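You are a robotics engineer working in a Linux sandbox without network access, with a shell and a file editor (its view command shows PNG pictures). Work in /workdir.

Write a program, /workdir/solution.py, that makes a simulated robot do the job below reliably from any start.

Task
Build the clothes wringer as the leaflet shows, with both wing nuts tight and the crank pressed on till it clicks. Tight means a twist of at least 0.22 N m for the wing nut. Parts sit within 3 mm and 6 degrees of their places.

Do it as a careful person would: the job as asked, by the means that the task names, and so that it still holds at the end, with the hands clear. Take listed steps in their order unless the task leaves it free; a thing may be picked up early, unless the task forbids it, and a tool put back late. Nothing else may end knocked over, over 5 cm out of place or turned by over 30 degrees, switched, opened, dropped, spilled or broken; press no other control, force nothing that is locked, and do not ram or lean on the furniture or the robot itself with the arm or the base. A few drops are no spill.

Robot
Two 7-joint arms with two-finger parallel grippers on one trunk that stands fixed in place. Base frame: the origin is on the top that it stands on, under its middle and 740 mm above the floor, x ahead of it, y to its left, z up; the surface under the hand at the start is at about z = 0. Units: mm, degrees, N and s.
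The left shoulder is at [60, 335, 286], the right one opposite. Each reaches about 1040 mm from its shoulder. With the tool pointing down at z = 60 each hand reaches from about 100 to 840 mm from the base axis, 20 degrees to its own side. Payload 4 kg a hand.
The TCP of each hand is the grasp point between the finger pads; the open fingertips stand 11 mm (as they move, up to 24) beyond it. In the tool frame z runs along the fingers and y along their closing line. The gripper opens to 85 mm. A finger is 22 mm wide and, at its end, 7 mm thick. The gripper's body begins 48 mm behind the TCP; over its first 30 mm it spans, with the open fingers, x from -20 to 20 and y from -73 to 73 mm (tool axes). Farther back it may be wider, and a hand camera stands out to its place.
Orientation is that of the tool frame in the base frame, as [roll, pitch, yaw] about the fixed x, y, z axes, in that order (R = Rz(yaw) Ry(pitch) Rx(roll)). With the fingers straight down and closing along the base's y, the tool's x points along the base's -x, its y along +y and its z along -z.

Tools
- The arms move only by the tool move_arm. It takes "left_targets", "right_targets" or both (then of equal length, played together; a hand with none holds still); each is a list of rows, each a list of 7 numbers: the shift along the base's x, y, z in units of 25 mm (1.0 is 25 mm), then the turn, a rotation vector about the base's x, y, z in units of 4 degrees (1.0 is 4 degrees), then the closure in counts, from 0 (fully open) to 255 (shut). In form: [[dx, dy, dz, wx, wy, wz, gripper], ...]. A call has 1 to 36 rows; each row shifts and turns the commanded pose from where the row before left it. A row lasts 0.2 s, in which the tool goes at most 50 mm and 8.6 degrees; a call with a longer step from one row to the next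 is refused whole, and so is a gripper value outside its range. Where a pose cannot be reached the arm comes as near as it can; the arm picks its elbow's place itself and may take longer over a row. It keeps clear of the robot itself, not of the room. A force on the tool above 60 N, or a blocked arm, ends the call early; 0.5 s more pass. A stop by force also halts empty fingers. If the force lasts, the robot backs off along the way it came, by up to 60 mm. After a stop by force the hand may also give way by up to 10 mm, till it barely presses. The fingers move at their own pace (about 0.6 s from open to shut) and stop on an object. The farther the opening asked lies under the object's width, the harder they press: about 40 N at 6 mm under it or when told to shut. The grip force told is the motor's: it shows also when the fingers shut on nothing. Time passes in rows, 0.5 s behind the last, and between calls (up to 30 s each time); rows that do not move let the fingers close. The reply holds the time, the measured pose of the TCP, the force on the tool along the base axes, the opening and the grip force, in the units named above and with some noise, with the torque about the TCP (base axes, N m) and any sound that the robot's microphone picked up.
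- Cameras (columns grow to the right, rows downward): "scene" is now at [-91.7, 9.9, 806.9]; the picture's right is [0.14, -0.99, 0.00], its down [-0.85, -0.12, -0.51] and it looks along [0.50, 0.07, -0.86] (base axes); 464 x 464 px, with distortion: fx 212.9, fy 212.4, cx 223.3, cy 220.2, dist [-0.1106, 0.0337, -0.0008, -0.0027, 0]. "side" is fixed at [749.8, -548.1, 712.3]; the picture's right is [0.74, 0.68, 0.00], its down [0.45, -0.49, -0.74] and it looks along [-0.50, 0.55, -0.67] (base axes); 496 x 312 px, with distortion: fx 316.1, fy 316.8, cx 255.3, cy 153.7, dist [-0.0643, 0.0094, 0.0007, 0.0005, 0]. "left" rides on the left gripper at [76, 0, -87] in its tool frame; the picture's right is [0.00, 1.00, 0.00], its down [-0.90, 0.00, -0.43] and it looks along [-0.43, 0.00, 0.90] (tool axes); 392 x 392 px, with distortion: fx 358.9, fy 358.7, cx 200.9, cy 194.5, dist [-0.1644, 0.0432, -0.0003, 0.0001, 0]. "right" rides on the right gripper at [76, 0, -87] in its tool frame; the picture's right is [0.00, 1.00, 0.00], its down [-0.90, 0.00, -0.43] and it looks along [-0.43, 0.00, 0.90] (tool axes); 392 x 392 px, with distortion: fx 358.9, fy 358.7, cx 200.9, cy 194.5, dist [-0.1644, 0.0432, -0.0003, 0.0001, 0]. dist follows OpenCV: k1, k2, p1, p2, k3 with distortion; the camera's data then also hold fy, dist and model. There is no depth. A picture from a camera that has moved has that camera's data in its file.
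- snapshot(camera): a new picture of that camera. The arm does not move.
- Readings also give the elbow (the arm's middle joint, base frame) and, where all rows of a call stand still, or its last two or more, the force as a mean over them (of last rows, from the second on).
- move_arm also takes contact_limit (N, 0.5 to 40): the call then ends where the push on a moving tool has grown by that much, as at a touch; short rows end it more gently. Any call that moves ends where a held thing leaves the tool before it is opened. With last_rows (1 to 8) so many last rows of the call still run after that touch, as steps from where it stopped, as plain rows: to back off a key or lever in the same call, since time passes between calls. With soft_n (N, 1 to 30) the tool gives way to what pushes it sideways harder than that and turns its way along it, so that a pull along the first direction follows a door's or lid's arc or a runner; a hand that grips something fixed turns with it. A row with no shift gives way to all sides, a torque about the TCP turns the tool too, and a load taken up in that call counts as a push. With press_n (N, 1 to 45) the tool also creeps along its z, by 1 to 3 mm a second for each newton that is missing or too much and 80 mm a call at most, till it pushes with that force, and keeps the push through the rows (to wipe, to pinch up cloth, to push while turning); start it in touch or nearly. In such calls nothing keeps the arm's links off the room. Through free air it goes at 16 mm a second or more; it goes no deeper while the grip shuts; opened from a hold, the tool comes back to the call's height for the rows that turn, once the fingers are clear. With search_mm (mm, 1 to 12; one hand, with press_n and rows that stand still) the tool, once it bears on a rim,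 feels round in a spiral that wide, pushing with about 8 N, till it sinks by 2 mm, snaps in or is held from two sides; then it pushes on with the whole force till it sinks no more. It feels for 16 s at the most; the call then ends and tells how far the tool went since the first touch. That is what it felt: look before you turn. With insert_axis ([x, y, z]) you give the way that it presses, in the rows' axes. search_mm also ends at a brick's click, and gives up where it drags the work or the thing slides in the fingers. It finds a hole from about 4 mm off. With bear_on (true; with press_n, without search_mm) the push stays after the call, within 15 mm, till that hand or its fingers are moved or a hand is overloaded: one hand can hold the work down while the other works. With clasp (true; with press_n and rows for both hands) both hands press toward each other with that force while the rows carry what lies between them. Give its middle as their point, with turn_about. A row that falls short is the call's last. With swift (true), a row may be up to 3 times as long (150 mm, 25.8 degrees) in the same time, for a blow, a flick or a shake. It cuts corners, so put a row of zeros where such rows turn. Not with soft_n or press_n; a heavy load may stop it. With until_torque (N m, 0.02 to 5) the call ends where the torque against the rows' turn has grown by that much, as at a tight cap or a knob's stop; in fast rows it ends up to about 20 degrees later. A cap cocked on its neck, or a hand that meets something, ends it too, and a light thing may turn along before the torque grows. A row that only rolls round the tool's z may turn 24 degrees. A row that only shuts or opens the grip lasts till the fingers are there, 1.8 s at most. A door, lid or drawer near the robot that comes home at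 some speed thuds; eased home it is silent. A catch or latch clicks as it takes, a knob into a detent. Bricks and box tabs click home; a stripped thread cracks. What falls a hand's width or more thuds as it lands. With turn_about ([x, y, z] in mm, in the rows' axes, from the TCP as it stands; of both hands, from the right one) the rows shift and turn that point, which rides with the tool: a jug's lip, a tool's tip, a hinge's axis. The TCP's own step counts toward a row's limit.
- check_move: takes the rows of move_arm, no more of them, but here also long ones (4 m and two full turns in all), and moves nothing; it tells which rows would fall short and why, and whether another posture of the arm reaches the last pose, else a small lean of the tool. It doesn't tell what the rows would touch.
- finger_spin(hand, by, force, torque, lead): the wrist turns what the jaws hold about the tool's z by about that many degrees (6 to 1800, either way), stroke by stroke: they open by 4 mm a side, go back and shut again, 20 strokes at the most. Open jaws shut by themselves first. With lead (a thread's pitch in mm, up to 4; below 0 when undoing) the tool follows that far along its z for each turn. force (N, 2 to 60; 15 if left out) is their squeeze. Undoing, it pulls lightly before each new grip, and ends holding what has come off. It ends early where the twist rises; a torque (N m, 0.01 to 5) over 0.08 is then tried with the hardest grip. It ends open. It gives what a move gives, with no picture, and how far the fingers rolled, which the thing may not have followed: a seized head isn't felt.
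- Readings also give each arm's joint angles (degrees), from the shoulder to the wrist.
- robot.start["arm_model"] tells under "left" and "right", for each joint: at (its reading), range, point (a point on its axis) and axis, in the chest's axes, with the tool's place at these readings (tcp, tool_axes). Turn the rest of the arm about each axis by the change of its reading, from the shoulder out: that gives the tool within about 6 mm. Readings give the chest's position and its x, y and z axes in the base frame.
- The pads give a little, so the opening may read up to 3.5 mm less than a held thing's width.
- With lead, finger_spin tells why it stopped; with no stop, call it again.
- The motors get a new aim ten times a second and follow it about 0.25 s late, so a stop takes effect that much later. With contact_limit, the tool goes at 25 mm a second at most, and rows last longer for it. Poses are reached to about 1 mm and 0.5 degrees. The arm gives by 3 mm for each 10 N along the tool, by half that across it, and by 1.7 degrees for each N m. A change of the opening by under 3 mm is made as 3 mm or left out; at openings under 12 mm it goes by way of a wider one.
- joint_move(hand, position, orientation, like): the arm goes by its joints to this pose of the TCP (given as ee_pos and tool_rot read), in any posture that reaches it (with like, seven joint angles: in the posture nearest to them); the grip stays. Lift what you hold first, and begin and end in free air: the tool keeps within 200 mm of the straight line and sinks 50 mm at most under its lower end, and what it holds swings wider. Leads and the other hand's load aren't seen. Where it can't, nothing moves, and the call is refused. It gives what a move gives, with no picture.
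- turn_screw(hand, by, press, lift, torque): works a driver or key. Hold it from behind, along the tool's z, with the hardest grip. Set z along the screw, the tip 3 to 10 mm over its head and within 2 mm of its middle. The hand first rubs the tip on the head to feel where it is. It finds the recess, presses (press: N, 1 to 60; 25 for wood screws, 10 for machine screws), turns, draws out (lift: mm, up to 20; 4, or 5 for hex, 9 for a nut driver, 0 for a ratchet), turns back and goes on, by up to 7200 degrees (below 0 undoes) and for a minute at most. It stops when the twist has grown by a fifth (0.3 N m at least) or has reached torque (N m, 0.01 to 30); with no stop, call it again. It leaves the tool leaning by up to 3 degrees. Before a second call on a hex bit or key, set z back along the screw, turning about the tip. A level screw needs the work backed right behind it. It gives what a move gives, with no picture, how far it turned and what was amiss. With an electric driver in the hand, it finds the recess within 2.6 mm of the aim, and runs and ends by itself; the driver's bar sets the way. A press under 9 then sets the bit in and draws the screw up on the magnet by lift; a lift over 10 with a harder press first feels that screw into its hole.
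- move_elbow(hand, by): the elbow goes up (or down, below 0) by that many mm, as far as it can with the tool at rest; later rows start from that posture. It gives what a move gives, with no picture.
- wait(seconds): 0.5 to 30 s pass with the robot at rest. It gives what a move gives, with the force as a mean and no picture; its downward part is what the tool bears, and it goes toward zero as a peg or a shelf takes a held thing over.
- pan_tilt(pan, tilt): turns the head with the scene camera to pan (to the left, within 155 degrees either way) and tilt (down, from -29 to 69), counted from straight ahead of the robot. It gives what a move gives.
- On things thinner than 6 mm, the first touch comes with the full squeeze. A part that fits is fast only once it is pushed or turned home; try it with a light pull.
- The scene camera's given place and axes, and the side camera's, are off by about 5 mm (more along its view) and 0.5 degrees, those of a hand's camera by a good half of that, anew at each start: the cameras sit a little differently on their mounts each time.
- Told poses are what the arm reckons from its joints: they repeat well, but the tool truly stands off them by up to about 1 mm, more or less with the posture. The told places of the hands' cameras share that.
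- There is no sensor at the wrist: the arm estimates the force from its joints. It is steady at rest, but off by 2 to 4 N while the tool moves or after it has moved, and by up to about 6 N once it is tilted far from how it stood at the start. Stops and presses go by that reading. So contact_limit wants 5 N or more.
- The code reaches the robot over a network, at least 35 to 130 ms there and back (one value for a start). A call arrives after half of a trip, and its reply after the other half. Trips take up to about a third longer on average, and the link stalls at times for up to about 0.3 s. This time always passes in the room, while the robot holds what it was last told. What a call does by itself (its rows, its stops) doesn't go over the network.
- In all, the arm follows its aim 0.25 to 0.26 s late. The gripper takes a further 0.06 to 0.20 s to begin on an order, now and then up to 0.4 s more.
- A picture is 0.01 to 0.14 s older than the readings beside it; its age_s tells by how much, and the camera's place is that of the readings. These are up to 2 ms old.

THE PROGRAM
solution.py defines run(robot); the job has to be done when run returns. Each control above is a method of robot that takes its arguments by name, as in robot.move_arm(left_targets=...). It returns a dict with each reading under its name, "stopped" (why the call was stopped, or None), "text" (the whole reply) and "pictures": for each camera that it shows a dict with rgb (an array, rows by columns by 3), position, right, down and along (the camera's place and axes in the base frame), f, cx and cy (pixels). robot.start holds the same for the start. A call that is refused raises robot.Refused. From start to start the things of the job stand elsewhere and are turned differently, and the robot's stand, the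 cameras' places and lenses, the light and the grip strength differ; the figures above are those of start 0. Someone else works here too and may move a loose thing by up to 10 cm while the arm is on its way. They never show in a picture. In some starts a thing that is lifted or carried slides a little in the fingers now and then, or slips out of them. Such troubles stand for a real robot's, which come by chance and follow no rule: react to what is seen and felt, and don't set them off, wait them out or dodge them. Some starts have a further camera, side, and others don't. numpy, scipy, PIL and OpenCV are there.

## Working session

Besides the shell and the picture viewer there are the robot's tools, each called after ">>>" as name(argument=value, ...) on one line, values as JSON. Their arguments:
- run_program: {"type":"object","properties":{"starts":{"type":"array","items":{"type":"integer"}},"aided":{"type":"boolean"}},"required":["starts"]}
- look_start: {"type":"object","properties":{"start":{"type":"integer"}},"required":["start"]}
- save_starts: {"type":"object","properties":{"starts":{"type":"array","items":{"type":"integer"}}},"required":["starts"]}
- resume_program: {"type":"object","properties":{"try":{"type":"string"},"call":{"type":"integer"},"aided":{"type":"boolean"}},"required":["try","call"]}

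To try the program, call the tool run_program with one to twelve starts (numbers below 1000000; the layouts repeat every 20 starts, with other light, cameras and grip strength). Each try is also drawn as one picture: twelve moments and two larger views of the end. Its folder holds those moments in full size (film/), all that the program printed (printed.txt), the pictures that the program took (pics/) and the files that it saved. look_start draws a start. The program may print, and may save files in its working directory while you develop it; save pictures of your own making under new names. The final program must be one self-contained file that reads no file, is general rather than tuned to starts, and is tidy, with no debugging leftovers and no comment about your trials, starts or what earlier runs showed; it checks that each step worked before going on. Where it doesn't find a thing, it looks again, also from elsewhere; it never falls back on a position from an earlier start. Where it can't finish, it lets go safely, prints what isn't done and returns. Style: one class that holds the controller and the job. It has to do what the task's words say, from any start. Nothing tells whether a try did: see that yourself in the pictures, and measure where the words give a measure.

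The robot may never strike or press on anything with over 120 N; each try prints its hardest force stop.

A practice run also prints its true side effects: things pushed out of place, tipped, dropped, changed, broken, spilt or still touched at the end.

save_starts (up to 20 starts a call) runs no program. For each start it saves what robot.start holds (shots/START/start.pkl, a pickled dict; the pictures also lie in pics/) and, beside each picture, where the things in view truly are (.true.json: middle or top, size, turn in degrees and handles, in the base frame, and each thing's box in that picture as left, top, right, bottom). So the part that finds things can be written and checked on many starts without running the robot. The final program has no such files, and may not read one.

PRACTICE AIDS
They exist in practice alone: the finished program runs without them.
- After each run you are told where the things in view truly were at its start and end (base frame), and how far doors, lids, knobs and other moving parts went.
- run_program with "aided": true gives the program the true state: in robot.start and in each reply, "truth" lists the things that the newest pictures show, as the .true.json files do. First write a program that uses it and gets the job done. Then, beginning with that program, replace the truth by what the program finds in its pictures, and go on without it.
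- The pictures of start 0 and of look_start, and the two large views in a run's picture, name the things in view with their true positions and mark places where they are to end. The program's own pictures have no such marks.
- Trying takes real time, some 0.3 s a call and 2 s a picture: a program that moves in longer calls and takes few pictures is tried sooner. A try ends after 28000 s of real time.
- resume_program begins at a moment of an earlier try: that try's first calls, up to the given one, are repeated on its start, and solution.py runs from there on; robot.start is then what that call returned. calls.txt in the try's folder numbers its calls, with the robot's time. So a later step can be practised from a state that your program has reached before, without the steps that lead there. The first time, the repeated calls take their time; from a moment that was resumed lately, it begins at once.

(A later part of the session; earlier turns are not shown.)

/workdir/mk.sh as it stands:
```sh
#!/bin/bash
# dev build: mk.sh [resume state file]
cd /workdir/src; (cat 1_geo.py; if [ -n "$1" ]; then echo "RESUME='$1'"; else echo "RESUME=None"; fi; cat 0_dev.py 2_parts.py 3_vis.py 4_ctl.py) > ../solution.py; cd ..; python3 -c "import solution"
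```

```bash
cd /workdir && sed -n 1,330p src/4_ctl.py
```

```text
# ---------------------------------------------------------------- the controller and the job

TRAVEL, SURE, FINE = 290.0, 1.0, (5, 4, 3, 2, 2)
SURVEY = [("left", 400), ("left", 200), ("right", -400), ("right", -200), ("right", 0)]


def require(condition, trouble):
    if not condition:
        raise RuntimeError(trouble)


class Wringer:
    """One hand works at a time, by its own camera, while the other waits at the side."""

    def __init__(self, robot):
        self.robot = robot
        self.state = robot.start
        self.hand = "right"
        self.aim = self.tool()
        self.closure = 0
        self.told = {hand: inv(self.tool(hand)) @ camera_of(robot.start["pictures"][hand]) for hand in SIDE}
        self.mount = dict(self.told)
        self.table = {}
        self.frames = {}
        self.fixtures = list(ROBOT)
        self.todo = list(STEPS)
        self.built, self.loose, self.shunned = [], [], []
        self.load = None
        self.clicked = False

    # ------------------------------------------------------------ moving

    def reading(self, name):
        return self.state[f"{self.hand}_{name}"]

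    def tool(self, hand=None):
        hand = hand or self.hand
        pose = shift(*self.state[hand + "_ee_pos"])
        pose[:3, :3] = Rotation.from_euler("xyz", self.state[hand + "_tool_rot"], degrees=True).as_matrix()
        return pose

    def follow(self, poses, **options):
        """Runs the tool through the poses; False where something stopped it."""
        for begin in range(0, len(poses), 36):
            way = [self.aim] + poses[begin:begin + 36]
            rows = [[*((b - a)[:3, 3] / 25), *(six_of(b @ inv(a))[3:] / 4), self.closure] for a, b in zip(way, way[1:])]
            self.state = self.robot.move_arm(**{self.hand + "_targets": np.array(rows).tolist()}, **options)
            miss = six_of(inv(way[-1]) @ self.tool())
            tracking = not self.state["stopped"] and norm(miss) < 2
            self.aim = way[-1] @ nudge(miss * (0.3 if tracking else 1))
            self.clicked |= any(sound in self.state["text"].partition("heard")[2] for sound in ("snap", "click"))
            require(not self.load or self.gripping(), "it slipped out of the fingers")
            if self.state["stopped"]:
                return False
        return True

    def route(self, goal, step):
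        """Poses on the straight way, turning the way round that the last joint allows."""
        hand, start = self.hand, self.aim
        guess = easy_yaw(hand, start) - SIDE[hand] * self.reading("joint angles")[6]
        first = guess + wrap(yaw_of(start) - guess)
        last = easy_yaw(hand, goal) + wrap(yaw_of(goal) - easy_yaw(hand, goal))
        if norm(six_of(inv(start) @ goal)[3:]) < 45 and norm((goal - start)[:2, 3]) < 100:
            last = first + wrap(last - first)
        a, b = np.r_[start[:3, 3], first, lean_of(start)], np.r_[goal[:3, 3], last, lean_of(goal)]
        count = int(np.ceil(max(norm((b - a)[:3]) / step, (abs(last - first) + norm((b - a)[4:])) / 8, 1)))
        return [tool_at(v[:3], v[3], v[4:]) for v in np.linspace(a, b, count + 1)[1:]]

    def move(self, goal, step=25.0, **options):
        return self.follow(self.route(goal, step) + [goal], **options)

    def rise(self, z=TRAVEL, step=25.0):
        if self.aim[2, 3] < z - 3:
            self.move(shift(z=z - self.aim[2, 3]) @ self.aim, step)

    def raise_elbow(self):
        """Brings the elbow up, first undoing any half turn that the shoulder's joints have taken."""
        hand, joints = self.hand, self.reading("joint angles")
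        if max(abs(joints[0]), abs(joints[2])) > 110:
            swing = -SIDE[hand] * heading(wrist_from_shoulder(hand, self.aim))
            roll = -SIDE[hand] * wrap(yaw_of(self.aim) - easy_yaw(hand, self.aim))
            with suppress(self.robot.Refused):
                self.robot.joint_move(hand=hand, position=self.reading("ee_pos"), orientation=self.reading("tool_rot"),
                                      like=[swing, 10, 0, 90, 0, 80, roll])
        self.state = self.robot.move_elbow(hand=hand, by=300)
        self.aim = self.tool()

    def travel(self, goal):
        """Up, across above everything, and down to the goal."""
        above = shift(z=max(TRAVEL - goal[2, 3], 0)) @ goal
        for tolerance in (5, 5, 30):
            self.rise(above[2, 3])
            self.move(above, 35)
            self.raise_elbow()
            if norm(six_of(inv(above) @ self.aim)) < tolerance:
                self.move(goal)
                break
        require(norm(six_of(inv(goal) @ self.aim)) < 5, "the arm did not get there")

    def grip(self, opening):
        self.closure = int(np.clip(round(255 * (1 - opening / 85)), 0, 255))
        self.follow([self.aim] * 3)

    def gripping(self):
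        return self.reading("grip_force") > 8

    def park(self):
        self.travel(tool_at([300, 520 * SIDE[self.hand], 360], 90 * SIDE[self.hand]))

    def use(self, hand):
        if hand != self.hand:
            self.park()
            self.hand, self.closure = hand, 0
            self.aim = self.tool()

    # ------------------------------------------------------------ looking

    def look(self):
        picture = self.robot.snapshot(camera=self.hand)["pictures"][self.hand]
        table = self.table.setdefault(self.hand, tint(np.median(picture["rgb"], axis=(0, 1))))
        tool = camera_of(picture) @ inv(self.told[self.hand])
        return make_view(picture, tool, self.mount[self.hand], self.reading("opening"), table)

    def vantages(self, point, height):
        """Tool poses for looking straight down on a point, the easiest first."""
        poses = [overhead([*point[:2], height + extra], yaw) for extra in (0, 80, 160) for yaw in range(0, 360, 45)]
        return sorted(poses, key=lambda pose: strain(self.hand, pose) + pose[2, 3] / 200
                      + 3 * (self.room(pose, 85) < 20))

    def survey(self, x, y):
        """Pictures of the whole table from above, by hand."""
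        views = {hand: [] for hand in SIDE}
        for hand, side in sorted(SURVEY, key=lambda spot: spot[0] != self.hand):
            self.use(hand)
            self.travel(overhead([x, side + y * SIDE[hand], 440], 90 * SIDE[hand]))
            views[hand].append(self.look())
        return views

    def calibrate(self, frame):
        """Finds the camera's true place on the hand, and the frame's pose as this hand sees it, from three sides."""
        views = []
        for yaw in 90 * SIDE[self.hand] * np.array([1, 2, 3]):
            self.travel(tool_at([*(frame[:2, 3] - 45 * turn(Z, yaw)[:2, 0]), 300], yaw))
            views.append(self.look())
        pads = make_shape(pad_solids(85.2))
        bare = [SimpleNamespace(**{**vars(view), "blockers": []}) for view in views]

        def unpack(numbers):
            return self.told[self.hand] @ nudge(numbers[3:]), about(frame, [*numbers[:2], 0, 0, 0, numbers[2]])

        def scene(numbers):
            mount, pose = unpack(numbers)
            return ([(view, view.tool @ mount, FRAME, pose, self.assembly(pose)[1:]) for view in views]
                    + [(view, view.tool @ mount, pads, view.tool, ()) for view in bare])

        found = fit(scene, [6, 6, 3, 2, 2.5, 3.5, 0.2, 0.2, 0.2], reaches=(20, 16, 12, 8, 6, 4, 3, 2, 2))
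        log('calibrate', found, [round(agreement(v, s, p, o), 2) for v, _, s, p, o in scene(found)], six_of(unpack(found)[1]))  #DEV
        require(min(agreement(view, FRAME, pose, others) for view, _, _, pose, others in scene(found)[:3]) > 0.35,
                "the frame is not where it seemed to be")
        self.mount[self.hand], self.frames[self.hand] = unpack(found)

    def find_frame(self, views):
        """Finds the frame unless it still stands where it was, with the same end marked as the crank's."""
        old = self.frames.get("left")
        if len(self.frames) == 2 and max(agreement(v, FRAME, old, self.assembly(old)[1:]) for v in views) > 0.5:
            return
        sightings = [sighting for view in views for sighting in search(view, "frame", self.fixtures)]
        require(sightings, "the frame is not to be seen")
        frame = shift(*max(sightings, key=lambda s: s.score).pose[:2, 3])
        frame = frame @ turn(Z, heading(max(sightings, key=lambda s: s.score).pose[:3, 0]))
        if old is not None and frame[:3, 0] @ old[:3, 0] < 0:
            frame = frame @ HALF_TURN
        for hand in sorted(SIDE, key=lambda hand: hand != self.hand):
            self.use(hand)
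            self.calibrate(frame)

    def look_round(self, attempt):
        """Finds the frame and all the parts that are still to be fitted; each attempt looks from other places."""
        views = self.survey(*[(330, 0), (250, 60), (410, -60), (330, 120)][attempt % 4])
        everything = views["left"] + views["right"]
        self.fixtures = ROBOT + (find_leaflet(everything) or self.fixtures[len(ROBOT):])
        self.find_frame(everything)
        for hand in SIDE:
            for view in views[hand]:
                view.camera = view.tool @ self.mount[hand]
        wanted = [step.name for step in self.todo]
        sightings = [sighting for name in set(wanted) for view in everything
                     for sighting in search(view, name, self.assembly() + self.fixtures) if sighting.score > SURE]
        earlier, self.loose = self.loose, []
        for new in sorted(sightings, key=lambda sighting: -sighting.score) + earlier:
            if new.name in wanted and all(norm(new.middle - old.middle) > 18
                                          and gap(new.part, new.pose, old.part, old.pose) > -4 for old in self.loose):
                wanted.remove(new.name)
                self.loose.append(new)
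                log('found' if not any(new is e for e in earlier) else 'kept', new.name, new.pose[:3, 3], round(heading(new.pose[:3, 0])), new.pose[2, :3], round(getattr(new, 'score', 0), 2))  #DEV
        log('missing', wanted)  #DEV
        for v in everything: overlay(v, [(t.part, t.pose) for t in self.loose], f'o{self.robot.n:03d}_survey{[id(e) for e in everything].index(id(v))}')  #DEV

    def inspect(self, thing):
        """Renews the pose of a loose part from a near picture."""
        self.use("left" if thing.middle[1] > 0 else "right")
        for pose in self.vantages(thing.middle, 190 + 1.4 * thing.rest.radius)[:2]:
            self.travel(pose)
            view = self.look()
            sightings = [sighting for sighting in search(view, thing.name, self.assembly() + self.fixtures)
                         if sighting.score > SURE - 0.1 and norm(sighting.middle - thing.middle) < 25]
            log('inspect', thing.name, [(round(s.score, 2), s.pose[:3, 3], round(heading(s.pose[:3, 0])), s.pose[2, :3]) for s in sightings[:3]])  #DEV
            overlay(view, [(s.part, s.pose) for s in sightings[:1]], f'o{self.robot.n:03d}_inspect')  #DEV
            if sightings:
                return vars(thing).update(vars(sightings[0]))
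        self.forget(thing)
        raise RuntimeError("it is no longer where it was")

    def forget(self, thing):
        self.loose = [other for other in self.loose if other is not thing]

    def assembly(self, frame=None):
        frame = self.frames[self.hand] if frame is None else frame
        return [(FRAME, frame)] + [(part, frame @ place) for part, place in self.built]

    # ------------------------------------------------------------ choosing a hand and a hold

    def room(self, tool, opening, skip=None):
        """How far the hand would be from the things around it."""
        things = self.assembly() + self.fixtures + [(t.part, t.pose) for t in self.loose if t is not skip]
        return min(gap(hand_shape(round(opening)), tool, *thing) for thing in things)

    def plan(self, things, holds, places, lifts=(0,)):
        """The easiest way to take one of the things to one of the places, which are given in the frame."""
        @cache
        def taking(i, h):
            return 3 * np.exp(-self.room(things[i].pose @ holds[h].tool, holds[h].width + 11, things[i]) / 2)

        @cache
        def putting(p, h):
            for lift in lifts:
                room = self.room(self.frames[self.hand] @ shift(z=lift) @ places[p] @ holds[h].tool,
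                                 holds[h].width + 3, things[0])
                if room > 3:
                    break
            return 3 * np.exp(-room / 2) + (lift - lifts[0]) / 60, lift

        options = []
        for hand, (h, hold) in product(SIDE, enumerate(holds)):
            takes = [thing.pose @ hold.tool for thing in things]
            takes = [strain(hand, take) + 0.3 * min(strain(hand, shift(z=TRAVEL - take[2, 3]) @ take), 3)
                     + 0.5 * sum(norm(six_of(inv(take) @ failed)) < 12 for failed in self.shunned) for take in takes]
            puts = [self.frames[hand] @ place @ hold.tool for place in places]
            puts = [strain(hand, put) + 0.6 * (1 + put[2, 2]) for put in puts]
            options += [(hold.cost + a + b + 0.05 * (hand != self.hand), hand, h, i, p)
                        for (i, a), (p, b) in product(enumerate(takes), enumerate(puts))]
        best = SimpleNamespace(cost=4.5, hand=None)
        for cost, hand, h, i, p in sorted(options):
            if cost < best.cost and cost + taking(i, h) < best.cost and cost + taking(i, h) + putting(p, h)[0] < best.cost:
                best = SimpleNamespace(cost=cost + taking(i, h) + putting(p, h)[0], hand=hand, hold=holds[h],
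                                       thing=things[i], place=places[p], lift=putting(p, h)[1])
                best.dev = (cost, taking(i, h), putting(p, h), six_of(holds[h].tool @ DOWN), yaw_of(things[i].pose @ holds[h].tool), yaw_of(self.frames[hand] @ places[p] @ holds[h].tool))  #DEV
        log('plan', things[0].name, round(best.cost, 2), best.hand, getattr(best, 'dev', None))  #DEV
        return best

    def choose_crank_end(self):
        """Turns the frame's coordinates so that x points to the end at which the crank is easier to press on."""
        step, costs = STEPS[-1], []
        cranks = [thing for thing in self.loose if thing.name == step.name]
        require(cranks, "the crank is not to be seen")
        for end in (shift(), HALF_TURN):
            costs.append(self.plan(cranks, step.holds, [end @ step.seat @ t for t in step.turns]).cost)
        if costs[1] < costs[0]:
            self.frames = {hand: frame @ HALF_TURN for hand, frame in self.frames.items()}

    # ------------------------------------------------------------ taking and putting

    def see_loose(self, thing, views, **options):
        """Renews the pose of a loose part that the fingers are about to take."""
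        others = self.assembly() + [(t.part, t.pose) for t in self.loose if t is not thing]
        before = thing.pose  #DEV
        fits = relocate(views, thing, others, **options)
        log('near', thing.pose[:3, 3] - before[:3, 3], thing.pose[:3, 3], np.degrees(np.arcsin(thing.pose[2, :3].clip(-1, 1))), round(fits, 2), truly(self, thing.name, thing.pose))  #DEV
        overlay(views[-1], [(thing.part, thing.pose)], f'o{self.robot.n:03d}_near')  #DEV
        if fits < 0.33:
            self.forget(thing)
            raise RuntimeError("it is no longer where it was")

    def approach(self, thing, hold):
        """Brings the open fingers just above the part, which is looked at from two places on the way."""
        def merit(pose):
            sight = apply(inv(pose @ self.mount[self.hand]), thing.middle)
            return (min(self.room(pose, 85, thing), 12) - 12 * (strain(self.hand, pose) > 1)
                    - 8 * (max(abs(sight[:2])) > 0.4 * sight[2]))

        tool = laid_flat(thing) @ hold.tool
        above, axes = shift(z=55 + 0.6 * thing.rest.radius) @ tool, level(tool)[:3, :2]
        asides = [(-45, 0), (-30, 0), (-15, 0), (0, 0), (30, 35), (30, -35), (30, 0), (55, 0)]
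        self.travel(max((shift(*axes @ aside) @ above for aside in asides), key=merit))
        first = self.look()
        self.see_loose(thing, [first])
        self.move(shift(z=55) @ laid_flat(thing) @ hold.tool)
        self.grip(hold.width + 11)
        self.move(shift(z=30) @ laid_flat(thing) @ hold.tool)
        sight = (first.camera - thing.pose)[:3, 3]
        self.see_loose(thing, [first, self.look()], moves=[sight * z / sight[2] for z in (0, -4, 6, 12)], sink=3)

    def level_wings(self, nut, hold):
        """Rolls a lying nut back till its wings are level, by lowering a fingertip on to each of them."""
        half_way = shift(4.5 * np.arcsin(nut.pose[2, 0]))
        flat = laid_flat(nut) @ half_way
        pads = apply(flat @ hold.tool, np.vstack(pad_solids(24)))
        lowest = pads[pads[:, 2] < pads[:, 2].min() + 0.5].mean(0)
        tool = shift(*apply(flat, [0, 0, 13.5]) + 2 * Z - lowest) @ flat @ hold.tool
        self.grip(24)
        self.move(shift(z=12) @ tool, 4)
        self.move(tool, 0.8, contact_limit=7)
        self.rise(self.aim[2, 3] + 6, 1.5)
        nut.pose = flat @ half_way
        self.move(shift(z=30) @ nut.pose @ hold.tool)
        self.grip(hold.width + 11)
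        self.see_loose(nut, [self.look()], moves=np.outer([0, 5, -5], flat[:3, 0]), sink=0.3)

    def take(self, plan):
        """Grips the part as planned, and notes how it sits in the hand before it is lifted."""
        require(plan.hand, "no hand can get at it")
        self.use(plan.hand)
        thing, hold, part = plan.thing, plan.hold, plan.thing.part
        self.shunned.append(thing.pose @ hold.tool)
        self.approach(thing, hold)
        for _ in range(3):
            if can_roll(thing) and abs(thing.pose[2, 0]) > 0.14:
                self.level_wings(thing, hold)
```

```bash
cd /workdir && sed -n 330,645p src/4_ctl.py
```

```text
                self.level_wings(thing, hold)
        goal = laid_flat(thing) @ hold.tool
        self.move(goal, 2.5, contact_limit=8)
        require(norm((self.tool() - goal)[:3, 3]) < 4, "the fingers met something")
        self.grip(hold.width - hold.squeeze)
        require(self.gripping() and abs(self.reading("opening") - hold.width) < 4, "the fingers missed it")
        self.forget(thing)
        view, tilt = self.look(), tilt_slack(thing)
        others = self.assembly() + [(t.part, t.pose) for t in self.loose]
        pose = refine([view], part, thing.pose, [2, 2, 0.05, tilt, tilt, 3], others, (10, 8, 6, 4, 3, 2, 2))
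        held = inv(view.tool) @ pose
        self.load = SimpleNamespace(part=part, hold=hold, held=held, seen=in_hand(view, part, held), origin=pose)
        log('held', six_of(held @ hold.tool), 'seen', six_of(self.load.seen @ hold.tool), round(agreement(view, part, pose, others), 2), round(agreement(view, part, view.tool @ self.load.seen), 2), truly(self, thing.name, pose))  #DEV
        overlay(view, [(part, pose)], f'o{self.robot.n:03d}_held')  #DEV
        self.rise(self.aim[2, 3] + 30, 6)

    def watch_load(self):
        """A picture, after which the held part's pose takes in any sliding."""
        load, view, others = self.load, self.look(), self.assembly()
        seen = in_hand(view, load.part, load.seen, others)
        slid = norm(apply(seen, load.part.corners) - apply(load.seen, load.part.corners)).mean()
        before, after = (agreement(view, load.part, view.tool @ held, others) for held in (load.seen, seen))
        if slid > 1.2 and after > before + 0.13:
            held = seen @ inv(load.seen) @ load.held
            harmless = six_of(inv(load.held) @ held)[3] if load.part is CRANK else 0
            load.held, load.seen = held @ turn(X, -harmless), seen
        log('watch', 'SLID' * (load.seen is seen), round(slid, 2), round(before, 2), round(after, 2), truly(self, None, view.tool @ load.held))  #DEV
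        view.blockers.append((load.part, view.tool @ load.seen))
        return view

    def let_go(self):
        """Opens the fingers a little, rises clear and opens them fully."""
        width = self.reading("opening")
        self.load = None
        self.grip(width + 11)
        self.rise(self.aim[2, 3] + 25, 5)
        self.rise(260)
        self.grip(85)

    def set_down(self, pose):
        """Lowers the held part to a pose till it bears, and lets go."""
        self.travel(shift(z=30) @ pose @ inv(self.load.held))
        self.watch_load()
        self.move(shift(z=8) @ pose @ inv(self.load.held), 4, contact_limit=8)
        self.move(shift(z=-3) @ pose @ inv(self.load.held), 1, contact_limit=6)
        pose = self.tool() @ self.load.held
        self.let_go()
        return pose

    def stand_up(self, thing):
        """Tips a lying part upright: a nut on to the top bar, a block where it lies."""
        if thing.name == "wing nut":
            spot = shift(z=NUT_SEAT)
        else:
            spot = inv(self.frames[self.hand]) @ shift(*thing.middle[:2], 4) @ thing.part.rests[0].pose
        plan = self.plan([thing], TIPPING_HOLDS[thing.name], [spot @ turn(Z, yaw) for yaw in range(0, 360, 20)])
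        self.take(plan)
        thing.pose = level(self.set_down(self.frames[self.hand] @ plan.place))
        thing.rest = thing.part.rests[0]
        thing.middle = apply(thing.pose @ inv(thing.rest.pose), thing.rest.middle)
        self.loose.append(thing)

    def aim_at(self, step, views):
        """The frame's pose, as the pictures show it around the step's seat."""
        others = self.assembly()[1:]
        frame = refine(views, FRAME, self.frames[self.hand], [0.8, 0.8, 0.5, 0.03, 0.03, 0.15], others, FINE)
        log('frame', six_of(inv(self.frames[self.hand]) @ frame), [round(agreement(v, FRAME, frame, others), 2) for v in views])  #DEV
        require(agreement(views[0], FRAME, frame, others) > 0.3, "the frame has moved")
        if step.guide:
            shape, place = step.guide
            frame = refine(views, shape, frame @ place, [0.8, 0.8, 0.3, 0.01, 0.01, 0.01], (), FINE) @ inv(place)
            log('guide', six_of(inv(self.frames[self.hand]) @ frame))  #DEV
        overlay(views[-1], [views[-1].blockers[-1], (step.guide[0], frame @ step.guide[1]) if step.guide else (FRAME, frame)], f'o{self.robot.n:03d}_aim', others * (not step.guide))  #DEV
        return frame

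    def insert(self, step, plan):
        """Brings the held part to its seat; where it meets an edge, draws back and tries a little to one side."""
        frame = self.frames[self.hand]
        across = np.array([Y, Z] if step.axis is X else [X, Y])

        def goal(distance, poke=(0, 0)):
            return frame @ shift(*(distance * step.axis + poke @ across)) @ plan.place @ inv(self.load.held)

        def still_to_go():
            return (inv(frame) @ self.tool() @ self.load.held - plan.place)[:3, 3] @ step.axis

        distance = step.catch + 10
        above = shift(z=max(TRAVEL - goal(distance)[2, 3], 0))
        self.travel(min((above @ shift(*side * frame[:3, 1]) @ goal(distance) for side in (70, -70)),
                        key=lambda pose: strain(self.hand, pose) + 3 * (self.room(pose, 85) < 20)))
        first = self.watch_load()
        frame = self.aim_at(step, [first])
        self.move(above @ goal(distance))
        if not self.move(goal(distance), 5, contact_limit=9):
            require(step.axis is Z, "something is in the way")
            distance = still_to_go() + 10
            self.move(goal(distance), 2)
        deepest, pokes, self.clicked = np.inf, [np.zeros(2)], False
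        while pokes:
            poke = pokes.pop(0)
            frame = self.aim_at(step, [first, self.watch_load()])
            self.move(goal(distance - 4, poke), 2)
            self.move(goal(plan.lift or -3, poke), 1.3, contact_limit=9)
            left = still_to_go()
            log('POKE', step.name, poke, round(left - plan.lift, 2))  #DEV
            if left < plan.lift + min(step.catch / 2, 5.5) or self.clicked and step.part is CRANK:
                return
            if left < deepest - 4:
                deepest, pokes = left, list(poke + POKES)
            distance = max(deepest + 10, left + 6)
            self.move(goal(distance, poke), 2)
        self.move(goal(max(distance, step.catch + 7)), 3)
        raise RuntimeError("it does not go in")

    def see_seated(self, step):
        """The part's pose if the camera sees it in its seat, else None."""
        view, others = self.look(), self.assembly()
        seats = np.array([self.frames[self.hand] @ step.seat @ way for way in step.ways])
        pose = max((refine([view], step.part, seat, step.play, others, (8, 6, *FINE)) for seat in seats),
                   key=lambda pose: agreement(view, step.part, pose, others))
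        shown = np.array([share(view, step.part, pose, others) for share in (agreement, colour_share)])
        fits = all(shown > step.proof) and norm((pose - seats)[:, :3, 3]).min() < 5
        log('SEATED', step.name, fits, six_of(inv(self.frames[self.hand] @ step.seat) @ pose), round(agreement(view, step.part, pose, others), 2), round(colour_share(view, step.part, pose, others), 2), truly(self, step.name, pose))  #DEV
        overlay(view, [(step.part, pose)], f'o{self.robot.n:03d}_seated', others)  #DEV
        return pose if fits else None

    def seated(self, step):
        """Whether the part is seen in its seat from either of two places above it."""
        point = apply(self.frames[self.hand], step.seat[:3, 3] * [1.25, 1, 1])
        for vantage in self.vantages(point, 400)[:2]:
            self.travel(vantage)
            if self.see_seated(step) is not None:
                return True
        return False

    # ------------------------------------------------------------ the wing nuts and the crank

    def twist(self):
        """The torque against turning clockwise, as the resting arm reads it."""
        self.follow([self.aim] * 2)
        return self.reading("torque")[2]

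    def roll(self, angle, pace, **options):
        """Turns the tool clockwise about the vertical."""
        angles = np.linspace(0, angle, 1 + int(np.ceil(abs(angle) / pace)))[1:]
        return self.follow([about(self.aim, np.array([0, 0, 0, 0, 0, -a])) for a in angles], **options)

    def spare_roll(self):
        """How far the wrist can comfortably go on turning clockwise."""
        return 90 + wrap(yaw_of(self.aim) - easy_yaw(self.hand, self.aim))

    def wind(self, push):
        """Turns the nut between the pads till the wrist ends, or its wings push the pads apart with that force."""
        for _ in range(8):
            if self.spare_roll() < 5:
                break
            free = self.roll(self.spare_roll(), 10, until_torque=0.35)
            for count in range(16):
                if self.reading("grip_force") > push and not self.state["stopped"]:
                    return True
                if self.reading("grip_force") < 3 and (free or count > 2):
                    break
                self.roll(3, 1.5)
        return False

    def tighten(self, step):
        """Screws the nut down by half turns, with the fingers as a fork round its body, till it is well tight."""
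        stud = apply(self.frames[self.hand], step.seat[:3, 3])
        easy = easy_yaw(self.hand, tool_at(stud, 0))
        self.travel(tool_at(stud + 70 * Z, easy))
        nut = self.see_seated(step)
        require(nut is not None, "it is not on its stud")
        goal = tool_at([*nut[:2, 3], NUT_SEAT + 5 + tip_reach(NUT_FORK)], easy + 10 + wrap(heading(nut[:3, 0]) - easy - 10, 180))
        self.grip(52)
        self.move(shift(z=35) @ goal)
        self.move(goal, 2.5, contact_limit=9)
        require(norm((self.tool() - goal)[:3, 3]) < 3, "the fingers met something")
        push = 14
        for _ in range(20):
            self.grip(NUT_FORK)
            require(self.reading("opening") < NUT_FORK + 5, "the fingers are on its wings")
            if self.wind(push):
                loaded = self.twist()
                self.grip(52)
                log('TWIST', push, loaded, self.twist())  #DEV
                if loaded - self.twist() > 0.33:
                    return self.let_go()
                push = min(push + 3, 22)
            else:
                self.grip(52)
            self.roll(-190 if self.spare_roll() < 30 else -10, 12)
        raise RuntimeError("it does not get tight")

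    def press_crank(self):
        """Pushes the held crank along the roller, ever harder, till it clicks; takes it off again if it does not."""
        out, start = self.frames[self.hand][:3, 0], self.aim
        for depth in range(4, 40, 4):
            if self.clicked or not self.follow([shift(*(back - depth) * out) @ start for back in (3, 2, 1, 0, 0, 0)]):
                break
            self.aim = shift(*-depth * out) @ start
        self.move(self.tool() if self.clicked else shift(*30 * out) @ start, 3)
        require(self.clicked, "it does not click")

    def hang_crank(self, step):
        """Turns the crank till it hangs down, with the roller drawn back to the middle. Its hub has eight flats
        to the touch, so the pads are set on a pair of them where they can."""
        seat, width = self.frames[self.hand] @ step.seat, HUB_HOLD.width

        def tool(roll, out=0.0, aside=0.0):
            return seat @ shift(out, aside) @ turn(X, roll) @ HUB_HOLD.tool

        def effort(roll):
            return strain(self.hand, tool(roll)) + 3 * (self.room(tool(roll), width + 12) < 3) + (roll / 80) ** 2

        if not self.load:
            self.travel(shift(z=40) @ tool(min(range(-40, 41, 8), key=effort), 10))
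        self.load = None
        self.grip(width + 12)
        for _ in range(8):
            crank = self.see_seated(step)
            require(crank is not None, "it is not on the roller")
            out, aside, _, rolled = six_of(inv(seat) @ crank)[:4]
            if abs(rolled) < 3 and abs(out) < 1.5:
                self.move(self.aim @ shift(z=-30), 5)
                return self.let_go()
            by = np.clip(-rolled, -32, 32)
            start = rolled + min(np.arange(-90, 91, 7.5), key=lambda off: effort(rolled + off) + effort(rolled + off + by)
                                 + (wrap(off - 22.5, 45) / 12) ** 2)
            require(self.move(tool(start, out, aside), 3, contact_limit=10), "the fingers met something")
            self.grip(width - HUB_HOLD.squeeze)
            self.follow([tool(start + by * share, out * (1 - share), aside) for share in np.minimum(np.arange(1, 12) / 9, 1)])
            self.grip(width + 12)
        raise RuntimeError("it does not turn down")

    # ------------------------------------------------------------ the job

    def prepare(self, again):
        if not again:
            self.use("left")
            self.look_round(0)
        self.choose_crank_end()

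    def fit_part(self, step, again):
        if again and self.seated(step):
            return
        things = [thing for thing in self.loose if thing.name == step.name]
        require(things, "it is not to be seen")
        places = [step.seat @ t for t in step.turns]
        plan = self.plan(things, step.holds, places, step.lifts) if len(things) > 1 else None
        thing = plan.thing if plan and plan.hand else things[0]
        self.inspect(thing)
        if step.name in TIPPING_HOLDS and abs(thing.pose[2, 2]) < 0.7:
            self.stand_up(thing)
        plan = self.plan([thing], step.holds, places, step.lifts)
        self.take(plan)
        self.insert(step, plan)
        if step.name == "crank":
            return self.press_crank()
        self.let_go()
        require(self.see_seated(step) is not None or self.seated(step), "it does not sit in its place")

    def recover(self):
        """Puts back what the hand holds, and brings the hand up clear."""
        if self.load and self.gripping():
            self.set_down(self.load.origin)
        else:
            self.let_go()

    def persist(self, name, action):
        """Does something; where that fails, looks round and has another go, with the same hand to begin."""
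        for attempt in range(6):
            try:
                if attempt:
                    hand = self.hand
                    self.recover()
                    self.look_round(attempt - 1)
                    self.use(hand)
                return action(attempt > 0)
            except (RuntimeError, self.robot.Refused) as trouble:
                print(f"{name}: {trouble}")
                log('TROUBLE', name, trouble)  #DEV
        raise RuntimeError(name)

    def do_step(self, step):
        self.persist(step.name, lambda again: self.fit_part(step, again))
        if step.name == "wing nut":
            keep(self, 'nut on')  #DEV
            self.persist(step.name, lambda again: self.tighten(step))
        if step.name == "crank":
            self.persist(step.name, lambda again: self.hang_crank(step))
        self.built.append((step.part, step.seat))

    def build(self):
        try:
            if not self.frames:  #DEV0
                self.persist("looking round", self.prepare)
            while self.todo:
                keep(self, self.todo[0].name)  #DEV
                self.do_step(self.todo[0])
                self.todo.pop(0)
            print("The wringer is built.")
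        except RuntimeError:
            print("Not done:", ", ".join(step.name for step in self.todo))
            for way_out in (self.recover, self.let_go):
                with suppress(RuntimeError, self.robot.Refused):
                    way_out()
        with suppress(RuntimeError, self.robot.Refused):
            self.park()


def run(robot):
    return dev_run(robot)  #DEV
    Wringer(robot).build()
```

```bash
cd /workdir && cat dg.sh lg.sh ex.sh; ls runs | tail -12; ./lg.sh 027_start20 260 | grep -n "plan crank" | head; ./lg.sh 027_start20 260 | tail -60 | head -5
```

```text
#!/bin/bash
# digest of a log: no plain calls
grep -v '^#' runs/$1/log.txt | sed 's/np.float64//g; s/array//g; s/\(\.[0-9][0-9]\)[0-9]*/\1/g' | cut -c1-${2:-230}
#!/bin/bash
# compact log
sed 's/np.float64//g; s/array//g; s/\(\.[0-9][0-9]\)[0-9]*/\1/g; s/ j \[[^]]*\]//; s/(right hand)//; s/(left hand)//' runs/$1/log.txt | grep -v snap | cut -c1-${2:-170}
#!/bin/bash
# experiment build: ex.sh state.pkl expN.py
cd /workdir; ./mk.sh "$1"; cat src/$2 >> solution.py; python3 -c "import solution"
023_start9
024_start9
025_start9
026_start9
027_start20
027_start24
027_start30
027_start32
027_start36
027_start38
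027_start45
027_start66
62:plan crank 4.5 None None
63:plan crank 0.62 left ((0.44), (0.11), ((0.05), 0), ([7.17, 18.08, 0. , 29.58, 110.4 , 110.4 ]), (89.05), (167.71))
199:plan crank roller 0.83 left ((0.77), (0.00), ((0.04), 0), ([-12.2 , 0. , 12.43, 0. , 20. , 0. ]), (-0.20), (-4.07))
683:plan crank 0.89 left ((0.45), (0.11), ((0.31), 0), ([7.17, 18.08, 0. , 29.58, 110.4 , 110.4 ]), (89.24), (171.88))
754:plan crank 1.39 left ((0.95), (0.11), ((0.31), 0), ([7.17, 18.08, 0. , 29.58, 110.4 , 110.4 ]), (89.09), (171.88))
826:plan crank 1.89 left ((1.46), (0.11), ((0.31), 0), ([7.17, 18.08, 0. , 29.58, 110.4 , 110.4 ]), (89.85), (171.88))
934:plan crank 2.4 left ((1.96), (0.12), ((0.31), 0), ([7.17, 18.08, 0. , 29.58, 110.4 , 110.4 ]), (89.45), (171.88))
1005:plan crank 2.9 left ((2.46), (0.11), ((0.31), 0), ([7.17, 18.08, 0. , 29.58, 110.4 , 110.4 ]), (90.57), (171.88))
#921 t1688/1919 2 r [330.2 -31.7 329.6] [-179.9 -25. 90. ] F [1.4 -0.4 -1.2] T [0.11 0.21 0.08] o 84.7 0.0
found crank [148.23 21.03 14.84] -88 [0.09 0.99 0.05] 1.24
missing []
#923 t1691/1922 3 r [329.9 -32. 359.7] [-179.9 -25. 90. ] F [1.5 -0.1 -2.1] T [0.17 0.24 0.09] o 84.7 0.2
#924 t1694/1925 15 r [300.3 -521. 359.9] [-179.9 0.2 89.8] F [0.6 -0.1 -1.2] T [0.02 0.12 -0.05] o 84.7 0.1
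```

```bash
cd /workdir && grep -n "KEEP crank" runs/027_start20/log.txt; awk '/KEEP crank [0-9]/{f=1} f' runs/027_start20/log.txt | cut -c1-330 | head -50
```

```text
225:==== KEEP crank roller 170
764:==== KEEP crank 601
==== KEEP crank 601
#602 t1189/1453 5 r [288.6 90.9 360.2] [-180. -0.4 91.7] F [-0.7 1.3 -3.9] T [-0.25 -0.05 -0.03] o 84.7 0.1 j [-25 67 10 90 22]
#603 t1193/1456 19 r [299. -520. 359.8] [-179.8 0. 90.1] F [-0.1 0.2 -2.1] T [-0.04 -0.13 0.06] o 84.7 0.1 j [31 98 1 83 128]
#604 t1194/1457 move_elbow r {'by': 300} [299. -519.7 359.9] [-179.8 0. 90.1] F [-0.1 0.2 -2. ] T [-0.03 -0.13 0.05] o 84.7 0.1 j [31 98 1 83 128]
#605 t1195/1457 2 r [300.2 -519.5 359.8] [-179.8 0. 90.1] F [-0.1 0.1 -2.1] T [-0.08 -0.12 0.11] o 84.7 0.0 j [31 98 1 83 128]
#606 t1200/1461 22 l [188.8 -11.5 290.3] [180. -25. 135.] F [-0.8 1. -0.6] T [-0.2 -0.12 0.08] o 85.3 0.1 j [-35 80 4 96 148]
#607 t1201/1462 move_elbow l {'by': 300} [188.8 -11.6 290.3] [180. -25. 134.9] F [-0.8 -1.3 -0.8] T [-0.06 -0.02 -0.12] o 85.3 0.1 j [-28 80 2 96 152]
#608 t1203/1463 8 l [189.4 -12.9 129.7] [-180. -25.1 135. ] F [-2. -1.7 -1.3] T [0.15 -0.32 -0.14] o 85.3 0.0 j [-25 94 6 72 152]
#609 snap left
inspect crank [(np.float64(1.25), array([153.86, 24.6 , 14.93]), -90, array([0.09, 0.99, 0.05]))]
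plan crank 0.89 left (np.float64(0.4595089835013274), np.float64(0.1126557413171779), (np.float64(0.3161976736855972), 0), array([7.17, 18.08, 0. , 29.58, 110.4 , 110.4 ]), np.float64(89.24313598084613), np.float64(171.88759283535776))
#610 t1206/1466 8 l [189.4 -13.1 290.7] [180. -25. 135.] F [-1. -1.4 -2.9] T [0.17 0.04 -0.24] o 85.3 0.0 j [-28 80 2 96 152]
#611 t1210/1469 20 l [155.4 34.4 290.5] [176.7 24.9 -91.7] F [0.2 -2.1 -0.6] T [0.42 0. -0.03] o 85.3 0.0 j [1 90 4 94 15]
#612 t1211/1469 move_elbow l {'by': 300} [155.5 34.4 290.4] [176.6 24.9 -91.8] F [0.3 -2. -0.8] T [0.41 0.02 -0.02] o 85.3 0.1 j [1 90 4 94 15]
#613 t1214/1471 9 l [155.2 35. 109.8] [176.7 24.9 -91.2] F [0.2 -1. 0.4] T [0.15 0.04 0.03] o 85.3 0.1 j [2 106 3 65 14]
#614 snap left
near [0.06 0.67 0.63] [153.92 25.27 15.55] [3.91 84.33 4.1 ] 0.78 TRUE [178.0, -9.0, 17.0] y0.0 t85 d[-0.63 1.5 0.03]
#615 t1215/1473 3 l [155.2 20.1 89. ] [176.1 24.8 -91.9] F [-0.1 -0.2 0.9] T [-0.2 -0.08 -0.23] o 85.3 0.0 j [2 104 2 63 14]
#616 t1216/1474 3 l [155.3 20.1 89. ] [176.1 24.8 -92. ] F [-0.02 -0.02 0.27] T [0.07 -0.11 -0.22] o 34.8 0.1 j [2 104 2 63 14]
#617 t1217/1474 2 l [154.8 19.5 64.5] [176.7 24.8 -92.2] F [-0.4 -0.3 1. ] T [0. -0.09 -0.19] o 34.8 0.1 j [2 104 3 59 14]
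#618 snap left
near [-0.17 -0.46 1.24] [153.75 24.81 16.79] [6.15 81.2 6.27] 0.78 TRUE [178.0, -9.0, 17.0] y0.0 t85 d[-1.16 0.36 -0.21]
#619 t1221/1478 13 l {'contact_limit': 8} [154.8 19.8 35. ] [176.7 24.9 -92.2] F [-0.9 -1.1 0.2] T [-0.06 -0.21 -0.09] o 34.8 0.1 j [1 105 3 55 13]
#620 t1223/1480 3 l [154.8 19.7 35.1] [176.7 24.9 -92.3] F [-0.9 -1.23 0.45] T [-0.05 -0.16 -0.09] o 24.1 39.3 j [1 105 3 55 13]
#621 snap left
held [0.16 -1.06 -0.52 -2.94 0.82 1.1 ] seen [0.12 -1.06 -0.44 -2.89 0.91 1.13] 0.83 0.83 TRUE [178.0, -9.0, 17.0] y0.0 t85 d[-1.82 0.44 -0.37]
#622 t1225/1483 6 l [154.7 19.6 66. ] [176.6 24.9 -92.3] F [-0.7 -1.3 -4.4] T [0.23 -0.29 -0.2 ] o 24.1 38.5 j [1 104 3 60 13]
#623 t1227/1486 10 l [154.3 19.4 289.3] [176.6 24.9 -92.3] F [-0.8 0.4 -1.7] T [-0.07 0. -0.18] o 24.1 39.1 j [1 88 3 95 15]
#624 t1232/1492 17 l [530.4 153.9 289.7] [166. 27.4 -15.9] F [-2. -1.3 -1.3] T [-0.15 -0.16 -0.13] o 24.1 38.6 j [-14 38 -6 117 -9] ['left hand out of reach, approached as far as the arm can: row 16 (row 16: joint 6 at its end (1 is at the shoulder); short by 24.0 mm and 5.0 degrees)']
#625 t1233/1493 move_elbow l {'by': 300} [530.2 153.8 289.9] [166. 27.4 -16. ] F [-2. -1.4 -1.2] T [-0.14 -0.18 -0.14] o 24.1 38.9 j [-13 38 -6 117 -9]
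#626 t1234/1494 2 l [533.7 155.3 290.4] [165.9 27.4 -15.4] F [-3.4 -1.9 -1.5] T [-0.13 -0.4 -0.15] o 24.1 39.2 j [-18 37 -3 118 -11] ['left hand out of reach, approached as far as the arm can: row 1 (row 1: joint 6 at its end (1 is at the shoulder); short by 21.0 mm and 4.0 degrees)']
#627 t1234/1495 move_elbow l {'by': 300} [533.6 155.1 290.6] [165.9 27.4 -15.5] F [-3.3 -2. -1.5] T [-0.11 -0.4 -0.18] o 24.1 38.9 j [-18 37 -3 118 -11]
#628 t1235/1496 2 l [534.6 156.2 290.5] [165.8 27.4 -15. ] F [-2.4 -1.5 -0.7] T [-0.12 -0.3 -0.11] o 24.1 38.9 j [-21 37 -1 118 -12] ['left hand out of reach, approached as far as the arm can: row 1 (row 1: joint 6 at its end (1 is at the shoulder); short by 20.0 mm and 4.0 degrees)']
#629 t1236/1496 move_elbow l {'by': 300} [534.5 156.2 290.5] [165.9 27.4 -15. ] F [-2.3 -1.5 -0.6] T [-0.11 -0.27 -0.13] o 24.1 38.8 j [-21 37 -1 118 -12]
#630 t1237/1497 2 l [535.3 156.2 290. ] [165.8 27.4 -15. ] F [-2.1 -1.9 0. ] T [-0.04 -0.22 -0.1 ] o 24.1 39.5 j [-23 36 0 118 -13] ['left hand out of reach, approached as far as the arm can: row 1 (row 1: joint 6 at its end (1 is at the shoulder); short by 18.0 mm and 4.0 degrees)']
TROUBLE crank the arm did not get there
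#631 t1241/1502 17 l [153.5 19.2 290.1] [176.5 24.6 -92.3] F [-0.9 -1.5 -1.9] T [0.32 -0.3 -0.19] o 24.1 39.3 j [-47 86 17 98 -4]
#632 t1242/1504 move_elbow l {'by': 300} [153.5 19. 290.1] [176.5 24.7 -92.3] F [-1.2 -0.5 -2. ] T [0.19 -0.21 -0.1 ] o 24.1 39.5 j [-24 87 10 96 6]
#633 t1245/1507 11 l [154.8 19.6 64.9] [176.5 24.7 -92.3] F [-1. -0.4 -0.4] T [-0.14 0.05 -0.12] o 24.1 39.3 j [-20 104 17 62 -1]
#634 snap left
watch 0.29 0.74 0.76 TRUE [178.0, -9.0, 46.0] y0.0 t85 d[-1.83 -0.33 -0.55]
#635 t1247/1510 7 l {'contact_limit': 8} [155.1 18.7 42.7] [176.5 24.7 -92.3] F [0.1 -0.7 -0.4] T [0.03 -0.05 -0.06] o 24.1 39.7 j [-20 104 18 59 -2]
#636 t1250/1513 12 l {'contact_limit': 6} [155.1 18.4 35.3] [176.6 24.9 -92.3] F [-0.2 -0.6 0.6] T [-0.09 -0.19 -0.02] o 24.1 39.4 j [-19 104 18 58 -2] stopped in row 11 (left hand): the force on the tool changed by as much as was asked; the commanded pose now l
#637 t1252/1514 3 l [155. 18.4 35.3] [176.6 24.9 -92.3] F [-0.3 -0.63 0.36] T [-0.1 -0.22 -0.02] o 34.8 0.0 j [-19 104 18 58 -2]
#638 t1253/1516 6 l [155.3 18.6 59.9] [176.6 24.9 -92.2] F [-0.7 -1.6 -2.1] T [0.26 0.02 -0.23] o 34.8 0.1 j [-20 104 17 61 -1]
#639 t1256/1518 9 l [155.3 18.8 260.4] [176.6 24.8 -92.2] F [-0.9 -1.6 -0.9] T [0.12 -0.13 -0.2 ] o 34.8 0.0 j [-24 90 10 91 5]
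#640 t1257/1519 3 l [155.2 18.7 260.2] [176.6 24.9 -92.3] F [-0.89 -1.46 -0.89] T [0.07 -0.15 -0.22] o 85.3 0.0 j [-24 90 10 91 5]
#641 t1258/1520 4 l [155.5 18.8 329.5] [176.6 24.8 -92.2] F [-1.2 -0.8 -1.8] T [0.11 -0.22 -0.25] o 85.3 0.1 j [-25 82 9 103 7]
#642 t1262/1523 14 l [329.8 432.2 329.3] [-180. -24.8 -89.9] F [-1.2 -1.3 -1.8] T [-0.12 0. 0.33] o 85.3 0.0 j [54 101 -23 93 143]
#643 t1263/1523 move_elbow l {'by': 300} [329.7 432. 329.4] [-180. -24.8 -89.9] F [-1.2 -1.1 -1.8] T [-0.14 0.01 0.32] o 85.3 0.0 j [54 101 -23 93 143]
```

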